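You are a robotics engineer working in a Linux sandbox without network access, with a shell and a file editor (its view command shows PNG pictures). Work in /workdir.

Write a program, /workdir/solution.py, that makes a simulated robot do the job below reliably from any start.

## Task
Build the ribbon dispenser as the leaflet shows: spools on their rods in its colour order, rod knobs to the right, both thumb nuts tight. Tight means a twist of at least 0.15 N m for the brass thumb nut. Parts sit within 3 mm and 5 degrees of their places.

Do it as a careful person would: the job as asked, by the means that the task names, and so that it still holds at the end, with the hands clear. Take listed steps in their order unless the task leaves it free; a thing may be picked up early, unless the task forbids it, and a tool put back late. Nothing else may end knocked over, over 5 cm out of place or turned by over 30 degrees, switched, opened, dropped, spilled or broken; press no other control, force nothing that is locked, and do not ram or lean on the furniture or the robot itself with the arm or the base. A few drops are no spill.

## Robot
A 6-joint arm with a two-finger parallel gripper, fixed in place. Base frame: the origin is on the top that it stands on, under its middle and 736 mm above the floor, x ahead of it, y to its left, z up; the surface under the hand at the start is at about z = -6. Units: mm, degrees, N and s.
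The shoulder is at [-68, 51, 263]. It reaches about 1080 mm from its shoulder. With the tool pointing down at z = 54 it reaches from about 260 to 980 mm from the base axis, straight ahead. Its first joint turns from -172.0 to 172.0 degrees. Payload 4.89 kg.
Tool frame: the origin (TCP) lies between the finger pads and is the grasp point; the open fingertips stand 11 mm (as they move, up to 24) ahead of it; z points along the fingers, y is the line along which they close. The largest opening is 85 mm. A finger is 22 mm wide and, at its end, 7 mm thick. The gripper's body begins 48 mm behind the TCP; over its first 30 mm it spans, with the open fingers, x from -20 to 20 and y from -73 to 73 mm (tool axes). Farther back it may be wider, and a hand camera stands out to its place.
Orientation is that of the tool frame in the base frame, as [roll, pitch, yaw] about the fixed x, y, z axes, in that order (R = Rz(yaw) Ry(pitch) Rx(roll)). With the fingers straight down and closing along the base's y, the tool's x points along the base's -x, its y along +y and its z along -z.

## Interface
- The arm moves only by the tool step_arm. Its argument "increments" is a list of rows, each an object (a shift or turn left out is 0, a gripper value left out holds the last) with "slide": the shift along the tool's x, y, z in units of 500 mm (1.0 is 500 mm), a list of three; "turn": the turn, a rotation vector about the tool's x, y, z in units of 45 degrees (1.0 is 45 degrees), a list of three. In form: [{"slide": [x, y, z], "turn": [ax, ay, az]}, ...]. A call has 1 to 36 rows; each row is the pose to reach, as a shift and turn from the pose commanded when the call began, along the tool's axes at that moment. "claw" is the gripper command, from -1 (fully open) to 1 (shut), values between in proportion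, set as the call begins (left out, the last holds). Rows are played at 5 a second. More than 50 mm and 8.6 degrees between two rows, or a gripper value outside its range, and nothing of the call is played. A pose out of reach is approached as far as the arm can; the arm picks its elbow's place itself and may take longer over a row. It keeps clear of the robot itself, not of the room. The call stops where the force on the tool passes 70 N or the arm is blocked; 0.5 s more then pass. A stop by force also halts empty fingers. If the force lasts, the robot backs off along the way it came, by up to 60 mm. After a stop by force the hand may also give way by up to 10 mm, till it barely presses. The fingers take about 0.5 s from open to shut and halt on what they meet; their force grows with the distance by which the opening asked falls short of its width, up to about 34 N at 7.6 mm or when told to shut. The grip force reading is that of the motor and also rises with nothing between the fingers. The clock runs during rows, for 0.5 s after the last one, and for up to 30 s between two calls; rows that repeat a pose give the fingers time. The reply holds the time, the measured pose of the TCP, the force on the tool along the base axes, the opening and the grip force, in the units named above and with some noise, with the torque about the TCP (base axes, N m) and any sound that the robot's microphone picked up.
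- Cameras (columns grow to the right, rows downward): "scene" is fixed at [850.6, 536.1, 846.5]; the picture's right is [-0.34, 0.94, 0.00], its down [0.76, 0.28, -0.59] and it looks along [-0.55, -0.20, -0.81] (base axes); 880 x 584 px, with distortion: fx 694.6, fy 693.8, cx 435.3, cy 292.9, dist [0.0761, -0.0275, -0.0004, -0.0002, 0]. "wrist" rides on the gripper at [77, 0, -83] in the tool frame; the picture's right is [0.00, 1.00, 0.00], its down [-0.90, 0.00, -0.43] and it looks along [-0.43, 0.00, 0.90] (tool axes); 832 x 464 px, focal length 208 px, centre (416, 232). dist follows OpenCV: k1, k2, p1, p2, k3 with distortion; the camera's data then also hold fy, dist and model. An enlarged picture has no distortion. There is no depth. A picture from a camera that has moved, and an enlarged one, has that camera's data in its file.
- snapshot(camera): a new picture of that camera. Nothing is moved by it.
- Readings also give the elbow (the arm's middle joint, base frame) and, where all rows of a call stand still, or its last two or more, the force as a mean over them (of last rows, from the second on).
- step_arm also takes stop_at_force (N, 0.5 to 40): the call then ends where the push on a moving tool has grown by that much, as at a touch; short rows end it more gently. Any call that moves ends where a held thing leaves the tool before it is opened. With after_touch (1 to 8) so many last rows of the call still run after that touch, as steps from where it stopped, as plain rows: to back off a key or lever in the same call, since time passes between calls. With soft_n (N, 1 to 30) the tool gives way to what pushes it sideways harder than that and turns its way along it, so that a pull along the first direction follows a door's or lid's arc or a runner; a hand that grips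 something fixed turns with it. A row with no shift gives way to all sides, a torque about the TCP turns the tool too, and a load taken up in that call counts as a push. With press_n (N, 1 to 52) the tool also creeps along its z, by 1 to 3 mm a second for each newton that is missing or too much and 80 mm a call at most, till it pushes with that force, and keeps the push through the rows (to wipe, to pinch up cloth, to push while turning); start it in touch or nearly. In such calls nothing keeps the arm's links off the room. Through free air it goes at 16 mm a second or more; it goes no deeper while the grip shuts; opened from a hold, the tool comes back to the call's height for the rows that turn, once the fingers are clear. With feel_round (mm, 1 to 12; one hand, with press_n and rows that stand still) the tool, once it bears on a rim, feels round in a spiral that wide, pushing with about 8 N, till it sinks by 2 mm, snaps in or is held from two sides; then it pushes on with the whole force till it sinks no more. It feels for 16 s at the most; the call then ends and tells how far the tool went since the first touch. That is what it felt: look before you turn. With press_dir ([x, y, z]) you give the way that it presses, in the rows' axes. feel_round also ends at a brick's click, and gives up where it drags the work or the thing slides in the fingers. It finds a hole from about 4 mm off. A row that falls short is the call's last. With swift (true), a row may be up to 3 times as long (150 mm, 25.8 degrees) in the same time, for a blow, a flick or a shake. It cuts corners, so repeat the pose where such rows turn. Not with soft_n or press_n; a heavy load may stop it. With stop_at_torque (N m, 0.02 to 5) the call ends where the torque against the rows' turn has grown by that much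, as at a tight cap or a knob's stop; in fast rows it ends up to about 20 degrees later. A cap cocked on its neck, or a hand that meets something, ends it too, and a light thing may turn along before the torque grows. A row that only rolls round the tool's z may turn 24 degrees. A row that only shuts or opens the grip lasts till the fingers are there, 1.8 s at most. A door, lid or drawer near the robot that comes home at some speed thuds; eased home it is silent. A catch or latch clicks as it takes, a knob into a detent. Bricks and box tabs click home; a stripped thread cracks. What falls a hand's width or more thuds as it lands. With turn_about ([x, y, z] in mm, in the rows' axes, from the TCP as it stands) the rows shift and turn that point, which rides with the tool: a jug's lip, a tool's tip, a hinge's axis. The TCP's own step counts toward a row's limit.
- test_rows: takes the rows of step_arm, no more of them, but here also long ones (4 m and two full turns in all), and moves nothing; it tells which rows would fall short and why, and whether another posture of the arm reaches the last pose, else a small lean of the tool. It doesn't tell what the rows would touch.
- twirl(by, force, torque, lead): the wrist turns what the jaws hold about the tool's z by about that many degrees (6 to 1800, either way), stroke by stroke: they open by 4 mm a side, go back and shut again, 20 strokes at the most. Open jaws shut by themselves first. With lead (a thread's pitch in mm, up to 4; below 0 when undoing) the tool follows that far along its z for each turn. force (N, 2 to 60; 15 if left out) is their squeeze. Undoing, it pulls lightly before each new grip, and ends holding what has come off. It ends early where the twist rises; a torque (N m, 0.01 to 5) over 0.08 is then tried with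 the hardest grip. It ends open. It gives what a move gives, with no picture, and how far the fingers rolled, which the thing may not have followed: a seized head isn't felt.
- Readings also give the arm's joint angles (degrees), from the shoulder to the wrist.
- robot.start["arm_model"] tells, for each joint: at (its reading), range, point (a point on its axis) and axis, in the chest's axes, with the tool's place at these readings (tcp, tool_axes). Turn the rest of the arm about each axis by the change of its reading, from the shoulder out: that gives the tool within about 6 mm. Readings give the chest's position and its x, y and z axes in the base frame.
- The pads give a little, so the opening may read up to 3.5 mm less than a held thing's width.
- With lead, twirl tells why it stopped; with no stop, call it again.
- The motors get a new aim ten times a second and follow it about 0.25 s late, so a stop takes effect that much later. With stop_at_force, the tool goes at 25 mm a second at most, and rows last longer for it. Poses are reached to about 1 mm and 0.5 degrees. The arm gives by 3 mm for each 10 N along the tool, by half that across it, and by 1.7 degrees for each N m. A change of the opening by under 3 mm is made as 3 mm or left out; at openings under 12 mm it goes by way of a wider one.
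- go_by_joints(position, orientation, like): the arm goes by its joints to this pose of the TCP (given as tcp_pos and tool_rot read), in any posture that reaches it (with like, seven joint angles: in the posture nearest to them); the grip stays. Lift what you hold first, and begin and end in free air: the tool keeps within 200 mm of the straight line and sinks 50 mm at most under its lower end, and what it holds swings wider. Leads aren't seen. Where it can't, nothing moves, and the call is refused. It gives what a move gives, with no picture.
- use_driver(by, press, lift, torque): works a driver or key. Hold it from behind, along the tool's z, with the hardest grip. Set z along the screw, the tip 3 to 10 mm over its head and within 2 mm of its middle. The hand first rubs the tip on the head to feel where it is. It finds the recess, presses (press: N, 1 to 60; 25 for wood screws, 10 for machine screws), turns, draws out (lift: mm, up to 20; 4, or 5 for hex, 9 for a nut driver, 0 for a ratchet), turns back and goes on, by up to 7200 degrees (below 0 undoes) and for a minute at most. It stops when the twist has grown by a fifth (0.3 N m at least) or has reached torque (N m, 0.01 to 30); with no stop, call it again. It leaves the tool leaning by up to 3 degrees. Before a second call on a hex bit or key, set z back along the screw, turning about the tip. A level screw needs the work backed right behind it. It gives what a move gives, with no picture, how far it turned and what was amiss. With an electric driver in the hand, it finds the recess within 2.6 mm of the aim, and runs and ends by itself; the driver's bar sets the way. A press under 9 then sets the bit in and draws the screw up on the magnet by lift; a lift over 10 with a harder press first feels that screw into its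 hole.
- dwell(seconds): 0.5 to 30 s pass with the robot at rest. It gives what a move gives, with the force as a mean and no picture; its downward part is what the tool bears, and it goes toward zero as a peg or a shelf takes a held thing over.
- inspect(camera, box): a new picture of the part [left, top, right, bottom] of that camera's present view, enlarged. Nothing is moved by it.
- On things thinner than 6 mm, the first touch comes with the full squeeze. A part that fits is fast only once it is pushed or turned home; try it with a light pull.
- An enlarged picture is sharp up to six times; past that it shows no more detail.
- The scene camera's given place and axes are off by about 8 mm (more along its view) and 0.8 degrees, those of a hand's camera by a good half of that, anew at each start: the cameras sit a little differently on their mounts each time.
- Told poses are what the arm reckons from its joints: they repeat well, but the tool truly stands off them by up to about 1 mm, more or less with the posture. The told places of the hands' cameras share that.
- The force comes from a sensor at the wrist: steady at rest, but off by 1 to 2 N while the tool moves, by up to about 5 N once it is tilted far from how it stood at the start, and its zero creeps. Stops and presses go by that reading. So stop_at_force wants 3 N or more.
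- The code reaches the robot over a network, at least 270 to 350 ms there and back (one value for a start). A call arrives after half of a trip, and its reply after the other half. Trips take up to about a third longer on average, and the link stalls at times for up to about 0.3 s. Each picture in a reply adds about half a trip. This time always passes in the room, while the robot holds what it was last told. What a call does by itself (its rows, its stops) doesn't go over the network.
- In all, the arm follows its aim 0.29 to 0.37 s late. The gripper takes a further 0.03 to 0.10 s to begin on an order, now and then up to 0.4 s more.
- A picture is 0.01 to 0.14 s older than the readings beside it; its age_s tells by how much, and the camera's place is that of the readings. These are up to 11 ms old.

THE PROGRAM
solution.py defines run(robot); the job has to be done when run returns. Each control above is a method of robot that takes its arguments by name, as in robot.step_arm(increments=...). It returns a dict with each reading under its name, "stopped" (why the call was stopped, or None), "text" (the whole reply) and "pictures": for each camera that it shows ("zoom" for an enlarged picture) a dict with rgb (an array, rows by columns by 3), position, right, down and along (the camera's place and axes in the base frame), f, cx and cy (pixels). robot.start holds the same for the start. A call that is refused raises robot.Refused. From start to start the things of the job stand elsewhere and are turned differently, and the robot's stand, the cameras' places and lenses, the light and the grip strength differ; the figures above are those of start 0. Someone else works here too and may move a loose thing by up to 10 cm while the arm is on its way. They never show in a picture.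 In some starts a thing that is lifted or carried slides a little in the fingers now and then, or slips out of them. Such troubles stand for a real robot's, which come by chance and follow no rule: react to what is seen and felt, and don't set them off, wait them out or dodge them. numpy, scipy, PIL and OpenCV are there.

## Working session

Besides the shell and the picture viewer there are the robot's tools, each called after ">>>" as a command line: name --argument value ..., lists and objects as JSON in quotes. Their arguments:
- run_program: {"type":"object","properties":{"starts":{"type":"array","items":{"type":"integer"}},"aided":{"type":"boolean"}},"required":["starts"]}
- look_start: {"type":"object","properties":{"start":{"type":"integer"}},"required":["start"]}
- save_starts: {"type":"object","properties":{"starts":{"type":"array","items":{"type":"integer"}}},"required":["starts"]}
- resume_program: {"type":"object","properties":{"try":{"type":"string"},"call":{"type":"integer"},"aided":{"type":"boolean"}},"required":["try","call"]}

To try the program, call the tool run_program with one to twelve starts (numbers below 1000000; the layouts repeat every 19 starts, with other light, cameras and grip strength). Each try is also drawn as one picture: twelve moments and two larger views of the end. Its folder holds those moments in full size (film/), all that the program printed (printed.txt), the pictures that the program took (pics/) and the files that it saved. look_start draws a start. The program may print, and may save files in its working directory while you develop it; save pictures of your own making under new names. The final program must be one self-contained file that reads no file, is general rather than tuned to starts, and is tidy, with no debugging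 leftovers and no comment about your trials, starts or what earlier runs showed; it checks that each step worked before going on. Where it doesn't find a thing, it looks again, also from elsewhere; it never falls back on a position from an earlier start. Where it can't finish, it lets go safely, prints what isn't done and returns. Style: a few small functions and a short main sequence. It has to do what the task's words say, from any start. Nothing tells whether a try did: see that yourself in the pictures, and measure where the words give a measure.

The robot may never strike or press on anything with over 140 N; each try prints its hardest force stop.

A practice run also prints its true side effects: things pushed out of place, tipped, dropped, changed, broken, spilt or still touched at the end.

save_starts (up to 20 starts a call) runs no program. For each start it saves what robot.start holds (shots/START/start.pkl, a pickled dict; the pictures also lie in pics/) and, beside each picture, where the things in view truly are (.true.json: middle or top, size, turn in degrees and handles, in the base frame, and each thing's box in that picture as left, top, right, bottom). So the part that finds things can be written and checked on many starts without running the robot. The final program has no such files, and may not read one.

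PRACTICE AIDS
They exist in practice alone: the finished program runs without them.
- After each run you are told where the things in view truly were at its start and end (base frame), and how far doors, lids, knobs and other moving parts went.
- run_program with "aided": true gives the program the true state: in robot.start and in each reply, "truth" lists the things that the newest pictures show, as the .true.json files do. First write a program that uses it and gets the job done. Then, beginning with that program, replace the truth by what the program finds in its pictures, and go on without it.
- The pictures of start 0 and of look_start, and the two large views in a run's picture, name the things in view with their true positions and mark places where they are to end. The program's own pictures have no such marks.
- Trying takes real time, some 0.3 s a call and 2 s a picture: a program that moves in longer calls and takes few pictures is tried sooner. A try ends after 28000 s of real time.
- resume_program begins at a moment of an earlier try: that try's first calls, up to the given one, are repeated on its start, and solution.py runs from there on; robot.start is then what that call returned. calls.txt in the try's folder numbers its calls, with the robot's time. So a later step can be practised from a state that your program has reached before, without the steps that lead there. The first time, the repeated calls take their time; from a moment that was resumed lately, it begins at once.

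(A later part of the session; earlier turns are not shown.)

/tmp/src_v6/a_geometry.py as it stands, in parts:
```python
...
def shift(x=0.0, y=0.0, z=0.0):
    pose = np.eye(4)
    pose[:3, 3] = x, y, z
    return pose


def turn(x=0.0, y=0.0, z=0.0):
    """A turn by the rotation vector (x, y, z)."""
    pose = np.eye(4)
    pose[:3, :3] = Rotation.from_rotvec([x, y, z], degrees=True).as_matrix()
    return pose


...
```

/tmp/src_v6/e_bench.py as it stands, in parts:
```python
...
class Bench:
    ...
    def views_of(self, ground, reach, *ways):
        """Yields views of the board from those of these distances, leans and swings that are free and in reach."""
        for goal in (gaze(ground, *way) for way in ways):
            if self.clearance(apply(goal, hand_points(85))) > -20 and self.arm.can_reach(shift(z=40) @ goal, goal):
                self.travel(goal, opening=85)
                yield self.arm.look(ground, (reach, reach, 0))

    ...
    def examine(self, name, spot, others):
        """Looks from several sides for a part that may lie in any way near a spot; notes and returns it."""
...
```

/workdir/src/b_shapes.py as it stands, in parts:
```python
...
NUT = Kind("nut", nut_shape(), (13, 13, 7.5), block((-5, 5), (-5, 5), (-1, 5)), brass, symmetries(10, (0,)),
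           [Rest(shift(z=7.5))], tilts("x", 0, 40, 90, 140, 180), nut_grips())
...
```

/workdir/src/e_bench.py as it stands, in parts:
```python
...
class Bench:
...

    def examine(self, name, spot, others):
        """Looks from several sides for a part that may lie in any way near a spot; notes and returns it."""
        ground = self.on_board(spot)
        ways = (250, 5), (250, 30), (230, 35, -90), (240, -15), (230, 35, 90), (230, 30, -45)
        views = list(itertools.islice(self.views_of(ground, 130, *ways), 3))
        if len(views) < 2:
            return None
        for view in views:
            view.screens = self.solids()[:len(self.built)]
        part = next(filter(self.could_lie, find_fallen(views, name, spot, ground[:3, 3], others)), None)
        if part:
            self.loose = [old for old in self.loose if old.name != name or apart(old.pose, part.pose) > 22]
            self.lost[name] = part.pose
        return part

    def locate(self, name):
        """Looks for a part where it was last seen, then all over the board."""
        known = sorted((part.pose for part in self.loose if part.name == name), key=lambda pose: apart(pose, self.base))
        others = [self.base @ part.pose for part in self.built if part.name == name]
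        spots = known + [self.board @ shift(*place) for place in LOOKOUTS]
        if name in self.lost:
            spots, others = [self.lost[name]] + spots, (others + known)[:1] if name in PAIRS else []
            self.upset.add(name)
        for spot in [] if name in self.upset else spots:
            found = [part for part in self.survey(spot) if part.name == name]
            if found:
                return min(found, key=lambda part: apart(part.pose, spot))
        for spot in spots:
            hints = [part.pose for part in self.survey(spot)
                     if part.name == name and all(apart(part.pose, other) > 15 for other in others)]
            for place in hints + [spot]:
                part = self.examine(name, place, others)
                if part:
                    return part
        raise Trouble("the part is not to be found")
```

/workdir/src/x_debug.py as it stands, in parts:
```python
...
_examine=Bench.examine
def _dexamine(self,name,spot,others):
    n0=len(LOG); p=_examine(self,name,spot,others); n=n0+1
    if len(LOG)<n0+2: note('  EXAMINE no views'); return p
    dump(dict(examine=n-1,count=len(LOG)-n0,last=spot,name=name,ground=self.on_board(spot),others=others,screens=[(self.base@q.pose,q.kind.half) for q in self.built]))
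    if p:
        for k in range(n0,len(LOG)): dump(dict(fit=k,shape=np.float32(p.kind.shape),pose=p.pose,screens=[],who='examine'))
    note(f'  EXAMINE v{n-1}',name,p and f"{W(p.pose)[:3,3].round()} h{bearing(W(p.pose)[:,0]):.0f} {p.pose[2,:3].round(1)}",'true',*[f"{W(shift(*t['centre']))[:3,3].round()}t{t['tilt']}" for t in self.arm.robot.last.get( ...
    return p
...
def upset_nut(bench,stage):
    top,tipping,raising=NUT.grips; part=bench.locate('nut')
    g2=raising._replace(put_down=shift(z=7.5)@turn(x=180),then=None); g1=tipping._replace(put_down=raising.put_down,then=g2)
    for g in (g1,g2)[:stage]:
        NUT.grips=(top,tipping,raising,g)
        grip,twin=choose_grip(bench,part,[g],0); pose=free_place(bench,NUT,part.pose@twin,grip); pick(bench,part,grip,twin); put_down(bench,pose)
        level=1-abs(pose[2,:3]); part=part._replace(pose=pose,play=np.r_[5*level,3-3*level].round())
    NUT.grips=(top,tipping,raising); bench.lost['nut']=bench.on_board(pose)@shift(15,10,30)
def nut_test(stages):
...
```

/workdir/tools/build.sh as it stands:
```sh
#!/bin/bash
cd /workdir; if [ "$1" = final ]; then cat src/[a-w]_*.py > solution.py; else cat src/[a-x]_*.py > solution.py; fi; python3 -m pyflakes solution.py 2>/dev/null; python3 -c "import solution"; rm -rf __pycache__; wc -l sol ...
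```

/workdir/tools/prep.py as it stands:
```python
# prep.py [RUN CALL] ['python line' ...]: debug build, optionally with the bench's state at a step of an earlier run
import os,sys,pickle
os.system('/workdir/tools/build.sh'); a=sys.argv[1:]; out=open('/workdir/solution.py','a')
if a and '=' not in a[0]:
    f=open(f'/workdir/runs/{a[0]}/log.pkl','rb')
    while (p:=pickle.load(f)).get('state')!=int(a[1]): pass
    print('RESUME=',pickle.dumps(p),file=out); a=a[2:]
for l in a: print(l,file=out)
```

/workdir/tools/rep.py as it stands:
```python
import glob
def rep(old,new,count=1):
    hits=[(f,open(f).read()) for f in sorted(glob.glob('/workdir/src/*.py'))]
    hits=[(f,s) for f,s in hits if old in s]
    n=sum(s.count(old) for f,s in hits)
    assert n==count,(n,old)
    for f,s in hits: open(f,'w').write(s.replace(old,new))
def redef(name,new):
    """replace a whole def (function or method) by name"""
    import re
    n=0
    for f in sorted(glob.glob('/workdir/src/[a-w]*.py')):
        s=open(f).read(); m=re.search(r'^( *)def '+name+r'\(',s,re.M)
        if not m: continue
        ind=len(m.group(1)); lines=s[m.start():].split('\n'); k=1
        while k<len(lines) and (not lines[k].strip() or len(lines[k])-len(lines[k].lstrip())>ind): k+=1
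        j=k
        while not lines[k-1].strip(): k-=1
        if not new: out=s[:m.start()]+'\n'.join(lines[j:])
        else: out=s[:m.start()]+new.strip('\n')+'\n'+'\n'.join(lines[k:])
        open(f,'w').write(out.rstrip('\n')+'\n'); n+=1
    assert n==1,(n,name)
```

View /tmp/m.png

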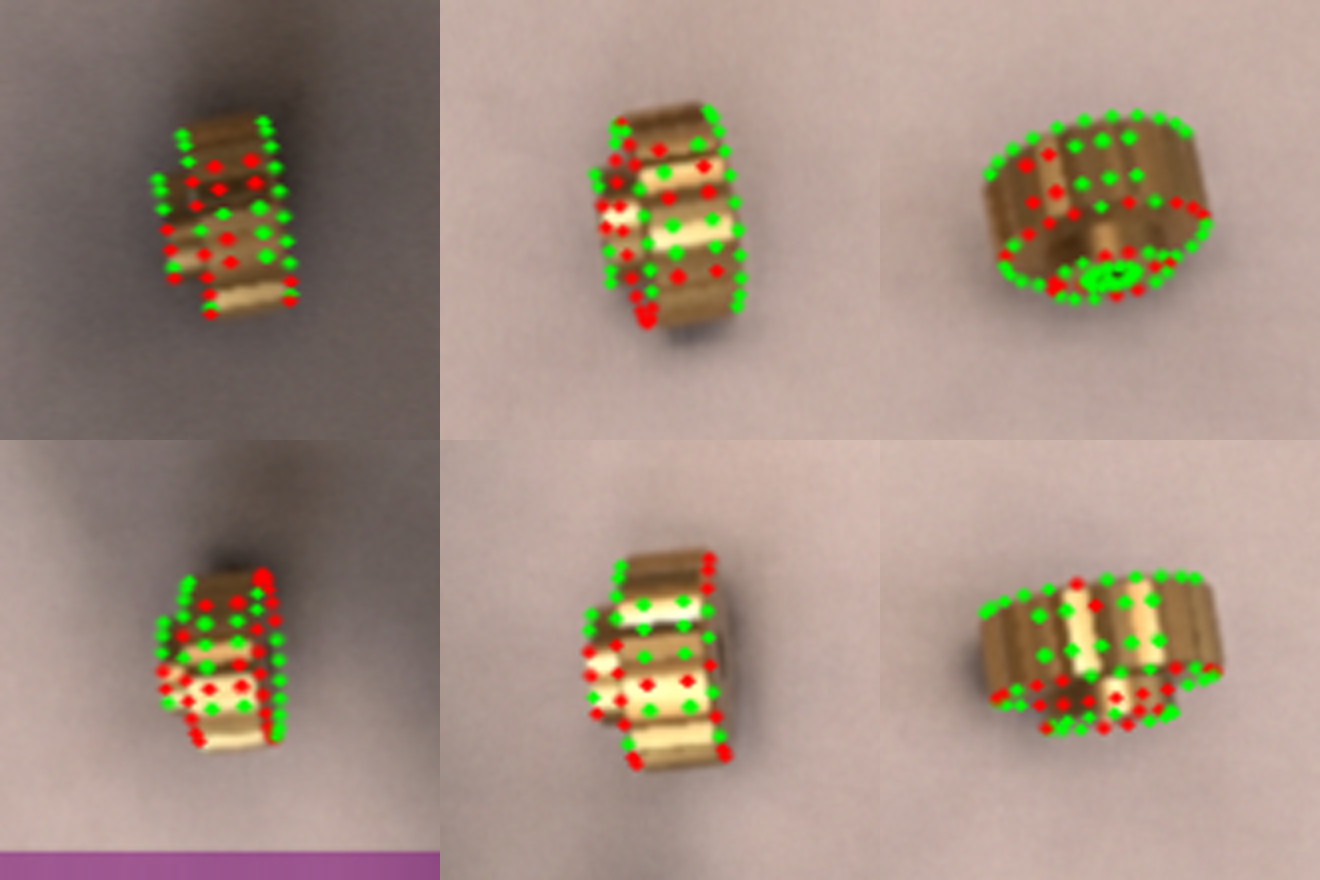

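```bash
cd /workdir && python3 - <<'E'
exec(open('tools/rep.py').read())
rep('''    def examine(self, name, spot, others):
        """Looks from several sides for a part that may lie in any way near a spot; notes and returns it."""''','''    def examine(self, name, spot, others, reach):
        """Looks from several sides for a part that may lie in any way near a spot; notes and returns it."""''')
rep('self.views_of(ground, 130, *ways), 3))','self.views_of(ground, reach, *ways), 3))')
rep('''            for place in hints + [spot]:
                part = self.examine(name, place, others)
''','''            for place, reach in itertools.product(hints + [spot], (65, 130) if name == "nut" else (130,)):
                part = self.examine(name, place, others, reach)
''')
rep('def _dexamine(self,name,spot,others):','def _dexamine(self,name,spot,others,reach):')
rep('p=_examine(self,name,spot,others);','p=_examine(self,name,spot,others,reach);')
rep('''    g2=raising._replace(put_down=shift(z=7.5)@turn(x=180),then=None); g1=tipping._replace(put_down=raising.put_down,then=g2)''',
'''    g2=tipping._replace(tool=turn(x=180)@tipping.tool,put_down=shift(z=7.5)@turn(x=180),then=None); g1=raising._replace(tool=turn(x=180)@raising.tool,then=g2)''')
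E
python3 tools/prep.py 065_start4111 440 'fit_nut=nut_test({11:2,12:1})' "WATCH=('nut',)"
```

```text
1677 solution.py
```

>>> resume_program --try "065_start4111" --call 440 --aided true

```text
start 4111: the program crashed; ended at 901 s after 1 calls; force stops 0; side effects: none; picture: runs/071_start4111/film.png
truly, at the start (base frame, mm): green side panel middle [350.0, -111.0, 29.0], turned -48.0 degrees; green side panel middle [388.0, -151.0, 29.0], turned -48.0 degrees; spool rod middle [576.0, -371.0, 15.0], turned 132.0 degrees; spool rod middle [614.0, -411.0, 15.0], turned 132.0 degrees; pink ribbon spool middle [242.0, -170.0, 9.0], turned -48.0 degrees; red ribbon spool middle [545.0, -523.0, 9.0], turned -48.0 degrees; yellow ribbon spool middle [414.0, -506.0, 9.0], turned -48.0 degrees; teal ribbon spool middle [217.0, -297.0, 9.0], turned 18.0 degrees; purple ribbon spool middle [481.0, -453.0, 9.0], turned -48.0 degrees; blue ribbon spool middle [306.0, -233.0, 9.0], turned -48.0 degrees; guide bar middle [654.0, -450.0, 14.0], turned 42.0 degrees; brass thumb nut middle [290.0, -349.0, 5.0], turned -132.0 degrees; brass thumb nut middle [394.0, -438.0, 5.0], turned 46.0 degrees; leaflet middle [597.0, -40.0, 124.0], turned -46.0 degrees; dispenser base middle [441.0, -299.0, 23.0], turned -48.0 degrees
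truly, at the end (base frame, mm): green side panel middle [427.0, -256.0, 35.0], turned -47.0 degrees; green side panel middle [482.0, -317.0, 35.0], turned -48.0 degrees; spool rod middle [480.0, -270.0, 51.0], turned -138.0 degrees; spool rod middle [436.0, -311.0, 51.0], turned -138.0 degrees; pink ribbon spool middle [418.0, -292.0, 49.0], turned -137.0 degrees; red ribbon spool middle [433.0, -308.0, 49.0], turned 43.0 degrees; yellow ribbon spool middle [448.0, -324.0, 49.0], turned -137.0 degrees; teal ribbon spool middle [463.0, -250.0, 49.0], turned -138.0 degrees; purple ribbon spool middle [478.0, -267.0, 49.0], turned -137.0 degrees; blue ribbon spool middle [492.0, -284.0, 49.0], turned -138.0 degrees; guide bar middle [389.0, -345.0, 32.0], turned 133.0 degrees; brass thumb nut middle [290.0, -349.0, 5.0], turned -132.0 degrees; brass thumb nut middle [394.0, -438.0, 5.0], turned 45.0 degrees; dispenser base middle [442.0, -298.0, 23.0], turned -47.0 degrees; cream work board middle [423.0, -316.0, 3.0], turned -48.0 degrees; leaflet middle [597.0, -40.0, 124.0], turned -46.0 degrees
Traceback (most recent call last):
  File "solution.py", line 1508, in run
    left = build(bench)
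  File "solution.py", line 1487, in build
    step(bench, *arguments)
    ~~~~^^^^^^^^^^^^^^^^^^^
  File "solution.py", line 1675, in _g
    if stages.get(len(bench.built)): upset_nut(bench,stages.pop(len(bench.built)))
                                     ~~~~~~~~~^^^^^^^^^^^^^^^^^^^^^^^^^^^^^^^^^^^^
  File "solution.py", line 1665, in upset_nut
    top,tipping,raising=NUT.grips; part=bench.locate('nut')
    ^^^^^^^^^^^^^^^^^^^
ValueError: too many values to unpack (expected 3)
```

```bash
cd /workdir && d=$(ls -d runs/*/ | tail -1); echo $d; grep -v -E '^    #|centre_row|inspect_work' $d/debug.txt | tr -s ' ' | cut -c1-190 | head -90
```

```text
runs/071_start4111/grep: runs/071_start4111//debug.txt: No such file or directory
```

```bash
cd /workdir && python3 - <<'E'
exec(open('tools/rep.py').read())
rep("top,tipping,raising=NUT.grips; part","G=NUT.grips[:5]; top,tipping,raising=G[:3]; part")
rep("NUT.grips=(top,tipping,raising,g)","NUT.grips=(*G,g)")
rep("NUT.grips=(top,tipping,raising);","NUT.grips=G;")
E
python3 tools/prep.py 065_start4111 440 'fit_nut=nut_test({11:2,12:1})' "WATCH=('nut',)"
```

```text
1677 solution.py
```

>>> resume_program --try "065_start4111" --call 440 --aided true

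```text
start 4111: the program ran to its end; ended at 1607 s after 323 calls; force stops 0; side effects: none; picture: runs/072_start4111/film.png
truly, at the start (base frame, mm): green side panel middle [350.0, -111.0, 29.0], turned -48.0 degrees; green side panel middle [388.0, -151.0, 29.0], turned -48.0 degrees; spool rod middle [576.0, -371.0, 15.0], turned 132.0 degrees; spool rod middle [614.0, -411.0, 15.0], turned 132.0 degrees; pink ribbon spool middle [242.0, -170.0, 9.0], turned -48.0 degrees; red ribbon spool middle [545.0, -523.0, 9.0], turned -48.0 degrees; yellow ribbon spool middle [414.0, -506.0, 9.0], turned -48.0 degrees; teal ribbon spool middle [217.0, -297.0, 9.0], turned 18.0 degrees; purple ribbon spool middle [481.0, -453.0, 9.0], turned -48.0 degrees; blue ribbon spool middle [306.0, -233.0, 9.0], turned -48.0 degrees; guide bar middle [654.0, -450.0, 14.0], turned 42.0 degrees; brass thumb nut middle [290.0, -349.0, 5.0], turned -132.0 degrees; brass thumb nut middle [394.0, -438.0, 5.0], turned 46.0 degrees; leaflet middle [597.0, -40.0, 124.0], turned -46.0 degrees; dispenser base middle [441.0, -299.0, 23.0], turned -48.0 degrees
truly, at the end (base frame, mm): green side panel middle [427.0, -256.0, 35.0], turned -48.0 degrees; green side panel middle [481.0, -317.0, 35.0], turned -48.0 degrees; spool rod middle [480.0, -270.0, 51.0], turned -138.0 degrees; spool rod middle [435.0, -310.0, 51.0], turned -138.0 degrees; pink ribbon spool middle [417.0, -291.0, 49.0], turned -138.0 degrees; red ribbon spool middle [432.0, -307.0, 49.0], turned 42.0 degrees; yellow ribbon spool middle [447.0, -323.0, 49.0], turned -137.0 degrees; teal ribbon spool middle [463.0, -250.0, 49.0], turned -138.0 degrees; purple ribbon spool middle [478.0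, -267.0, 49.0], turned -138.0 degrees; blue ribbon spool middle [492.0, -284.0, 49.0], turned -138.0 degrees; guide bar middle [389.0, -344.0, 32.0], turned 133.0 degrees; brass thumb nut middle [423.0, -382.0, 44.0], turned 174.0 degrees; brass thumb nut middle [356.0, -308.0, 44.0], turned 149.0 degrees; dispenser base middle [442.0, -298.0, 23.0], turned -48.0 degrees; cream work board middle [423.0, -316.0, 3.0], turned -48.0 degrees; leaflet middle [597.0, -40.0, 124.0], turned -46.0 degrees
The dispenser is built.
```

```bash
cd /workdir && d=$(ls -d runs/*/ | tail -1); echo $d; grep -v -E '^    #|centre_row|inspect_work' $d/debug.txt | tr -s ' ' | cut -c1-190 | head -90
```

```text
runs/072_start4111/
 SURVEY v0 nut[ 71 -129] nut[ -64 -146]
 PICK nut grip 5 [ 61.9 -136.4 26.1] [-10. -7.8 -44.3 -0. ]
 FIT v1 best_first<hover_over 1.00 [ 70.9 -128.9 7.5] d [-0.2 0.5 0. 0. 0. -0. ] -true brass thum [0. 0.1 0.1] tilt 0
 FIT v2 pick<pick 1.00 [ 71. -128.8 7.6] d [-0.2 0.2 0.1 -0. -0. 0. ] -true brass thum [0.2 0.1 0.2] tilt 0
 FIT v3 look_at_held<carry 0.93 [ 120. -130. 22.8] d [-0. -0.3 -0. -0. 0. -0. ] -true brass thum [-0.4 -0.4 0.4] tilt 90
 FIT v3 look_at_held<carry 1.00 [ 120.3 -129.6 22.3] d [ 0.3 -0.4 -0.1 -0. 1.1 -0. ] -true brass thum [-0.1 0. -0.1] tilt 90
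 PICK nut grip 5 [ 107.6 -142.4 26.6] [ -2.5 -1.9 -45. -0. ]
 FIT v4 best_first<hover_over 0.80 [ 120.6 -132.1 13. ] d [ 0. 1.9 -1. -0.9 -0. -0. ] -true brass thum [ 1.6 -1. 0.6] tilt 90
 FIT v5 pick<pick 0.91 [ 120.5 -131.8 13.1] d [ 0.1 -0.2 0.1 0.1 -0. -0.1] -true brass thum [-0.7 -0. -0.3] tilt 90
 FIT v6 look_at_held<carry 0.93 [ 120.5 -129.9 17.4] d [ 0. -0.2 0. -0. 0. -0. ] -true brass thum [0.7 0.4 0. ] tilt 178
 FIT v6 look_at_held<carry 0.95 [ 121.8 -131.5 17.4] d [ 0.6 -0.1 -1.3 -0. 2.3 -0. ] -true brass thum [ 2.1 -1.2 0. ] tilt 178
STEP fit_nut 11 call 476
 SURVEY v7 nut[ 120 -130]
 WAY [ 0. -0. -1.] [[(48, 64), (60, 71), (63, 73)], [(44, 48), (40, 56), (41, 56)]]
 EXAMINE v8 nut [ 120. -130. 8.] h152 [-0. 0. -1.] true [ -65. -145. 7.]t0 [ 120. -130. 7.]t180
 PICK nut grip 2 [ 123.7 -118.5 26.3] [205. -19. 40.8 0. ]
 FIT v11 best_first<hover_over 0.88 [ 119.8 -129.7 8.3] d [ 0.4 0.1 -0.6 0.1 -0. -0. ] -true brass thum [0.1 0.6 0.9] tilt 180
 FIT v12 pick<pick 0.86 [ 119.4 -129.9 8.6] d [-0.3 -0.2 -0.3 -0. -0. 0. ] -true brass thum [-0.4 0.5 1.2] tilt 180
 FIT v13 look_at_held<carry 0.88 [ 120.1 -130.4 23. ] d [ 0. -0.3 0. 0. 0. -0. ] -true brass thum [-0.3 -0.8 0.6] tilt 90
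 FIT v13 look_at_held<carry 0.92 [ 119.3 -131.2 22.7] d [ 0.1 -0.3 -0.7 -0. 2.2 -0. ] -true brass thum [-1.1 -1.6 0.3] tilt 90
 PICK nut grip 1 [ 132.4 -117.6 26.6] [177.5 1.9 45. 0. ]
 FIT v14 best_first<hover_over 0.87 [ 119.5 -128.6 13. ] d [ 0. -1.4 0.6 -0.4 -0. -0. ] -true brass thum [ 0.5 -0.3 0.6] tilt 90
 FIT v15 pick<pick 0.88 [ 118.7 -127.9 13.1] d [ 0.1 -1.1 -0. -0.1 -0.1 -0.2] -true brass thum [-1. 1. 0.7] tilt 90
 FIT v16 look_at_held<carry 0.93 [ 120. -130. 17.4] d [ 0. -0.3 -0. 0. -0. 0. ] -true brass thum [-1.2 0.3 -0. ] tilt 0
 FIT v16 look_at_held<carry 0.93 [ 120.2 -129.7 17.2] d [-0.1 -0.3 0.4 0. -0.2 0. ] -true brass thum [-1. 0.6 -0.2] tilt 0
 PICK nut grip 0 [ 120. -130. 29.7] [247.5 0. 0. 0. ]
 FIT v17 best_first<hover_over 0.98 [ 121.2 -130.5 7.5] d [-0.5 1.3 0. 0. 0. 0. ] -true brass thum [ 0.1 -0.2 0.1] tilt 0
 FIT v18 pick<pick 0.96 [ 121.3 -130.7 7.6] d [ 0.2 0. 0.1 -0. -0. 0. ] -true brass thum [ 0.1 -0.4 0.2] tilt 0
 FIT v19 look_at_held<carry 0.96 [-50.4 -69.9 66.2] d [ 0. -0.1 0. 0. -0. -0. ] -true brass thum [-0.5 -0.2 -0.2] tilt 0
 FIT v19 look_at_held<carry 1.00 [-50.3 -70.1 66.2] d [ 0.3 -0.1 0.1 -0. -0. 0. ] -true brass thum [-0.4 -0.4 -0.2] tilt 0
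 FIT v20 look_at_base<fit_nut 0.96 [-0.2 1.4 25. ] d [-0.3 1.6 -0. 0. 0. 0.3] -true dispenser [-0.3 0.3 -0.4] tilt 0
 TIGHT 0.34 zero -0.03 44.8
 FIT v21 misfit<is_seated 0.86 [-50.8 -69.5 46.5] d [ 0.4 -1. -0. 0. -0. 0. ] -true brass thum [-0.2 -0.4 0.1] tilt 0
 SURVEY v22 nut[ -64 -146]
 WAY [0. 0. 1.] [[(40, 48), (51, 55), (49, 57)], [(37, 64), (49, 71), (35, 72)]]
 EXAMINE v23 nut [ -64. -146. 9.] h127 [0. 0. 1.] true [ -64. -146. 7.]t0 [-51. -69. 46.]t0
 test_rows can_reach<best_reachable would fall short: row 1, 2, 3, 4, 5, 6, 7, 8 (row 1: the arm would meet the robot's body; short by 12.0 mm and 3.0 degrees; another posture of the arm rea
 test_rows can_reach<best_reachable would fall short: row 1, 2, 3 (row 1: the arm would meet the robot's body; short by 16.0 mm and 2.0 degrees; another posture of the arm reaches the last p
 PICK nut grip 5 [ -69.2 -157.5 27.1] [ 19.4 15. -42.4 0. ]
 FIT v26 best_first<hover_over 1.00 [ -64.5 -146.2 8.6] d [ 0.2 -0.1 0. 0. 0. 0. ] -true brass thum [-0.2 -0.1 1.2] tilt 0
 FIT v27 pick<pick 1.00 [ -64.1 -146.1 8.7] d [-0.3 -0.2 0.1 0. -0. 0. ] -true brass thum [0.2 0. 1.4] tilt 0
 FIT v28 look_at_held<carry 0.93 [ 39.7 -150.6 23.2] d [-0. 0.2 0. -0. 0. 0. ] -true brass thum [ 0.5 -0.5 -0.2] tilt 90
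 FIT v28 look_at_held<carry 1.00 [ 42.4 -150.6 23. ] d [ 1.5 0.2 -1.8 -0. 1.3 0. ] -true brass thum [ 3.1 -0.5 -0.3] tilt 90
STEP fit_nut 12 call 631
 SURVEY v29
 WAY [1. 0. 0.] [[(53, 70), (50, 64), (59, 75)], [(43, 60), (55, 75), (48, 64)]]
 EXAMINE v30 nut [ 36. -146. 12.] h0 [-1. 0. 0.] true [ 36. -146. 12.]t90 [-51. -69. 46.]t0
 PICK nut grip 1 [ 53.9 -146.1 25.4] [132.6 33.1 30.5 0. ]
 FIT v33 best_first<hover_over 0.96 [ 36.3 -147.2 12. ] d [-0.1 -1. -0.1 -0.1 0.1 0.1] -true brass thum [ 0.1 -1.2 -0.4] tilt 90
 FIT v34 pick<pick 0.91 [ 36. -147.9 12. ] d [ 0. 0.7 -0.3 0.1 -0. 0.2] -true brass thum [-0.3 -0.5 -0.3] tilt 90
 FIT v35 look_at_held<carry 0.88 [ 20.2 -150. 17. ] d [-0. 0. 0. 0. 0. -0.] -true brass thum [ 0.8 -0.4 -0.3] tilt 0
 FIT v35 look_at_held<carry 0.88 [ 20.4 -149.8 17.2] d [-0.4 0. 0.1 -0. 0.3 -0. ] -true brass thum [ 1. -0.2 -0.2] tilt 0
 PICK nut grip 0 [ 20. -150. 29.7] [257.5 0. 0. 0. ]
 FIT v36 best_first<hover_over 0.96 [ 19.7 -150.2 7.5] d [ 0.3 -0.1 0. 0. 0. 0. ] -true brass thum [ 0.3 -0.6 0.1] tilt 0
 FIT v37 pick<pick 0.94 [ 19.8 -150.1 7.7] d [-0. 0.1 0.2 -0. 0. 0. ] -true brass thum [ 0.5 -0.5 0.3] tilt 1
 FIT v38 look_at_held<carry 0.96 [ 50. -68.5 67. ] d [-0. -0. 0. -0. -0. -0.] -true brass thum [ 0.9 -0.2 -0.4] tilt 0
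 FIT v38 look_at_held<carry 0.96 [ 50.2 -68.8 67.1] d [ 0.2 -0. -0.1 -0. 0.5 -0. ] -true brass thum [ 1.1 -0.5 -0.3] tilt 0
 FIT v39 look_at_base<fit_nut 0.94 [-0.8 2.1 25. ] d [-0.7 0.7 -0. 0. 0. -0.4] -true dispenser [-0.9 1. -0.4] tilt 0
 TIGHT 0.33 zero -0.01 44.8
 FIT v40 misfit<is_seated 0.84 [ 49.3 -69.3 46.5] d [ 1.2 0. -0. 0. -0. -0. ] -true brass thum [0.2 0.4 0.1] tilt 0
PRINT The dispenser is built.
```

```bash
cd /workdir && tools/build.sh final && wc -l solution.py && awk 'length>120' solution.py | head; python3 -m pyflakes solution.py 2>&1 | head; cp solution.py /tmp/final_v7.py; rm -rf /tmp/src_v7; cp -r src /tmp/src_v7; cat tools/build.sh
```

```text
1513 solution.py
1513 solution.py
python3.13: No module named pyflakes
#!/bin/bash
cd /workdir; if [ "$1" = final ]; then cat src/[a-w]_*.py > solution.py; else cat src/[a-x]_*.py > solution.py; fi; python3 -m pyflakes solution.py 2>/dev/null; python3 -c "import solution"; rm -rf __pycache__; wc -l solution.py
```

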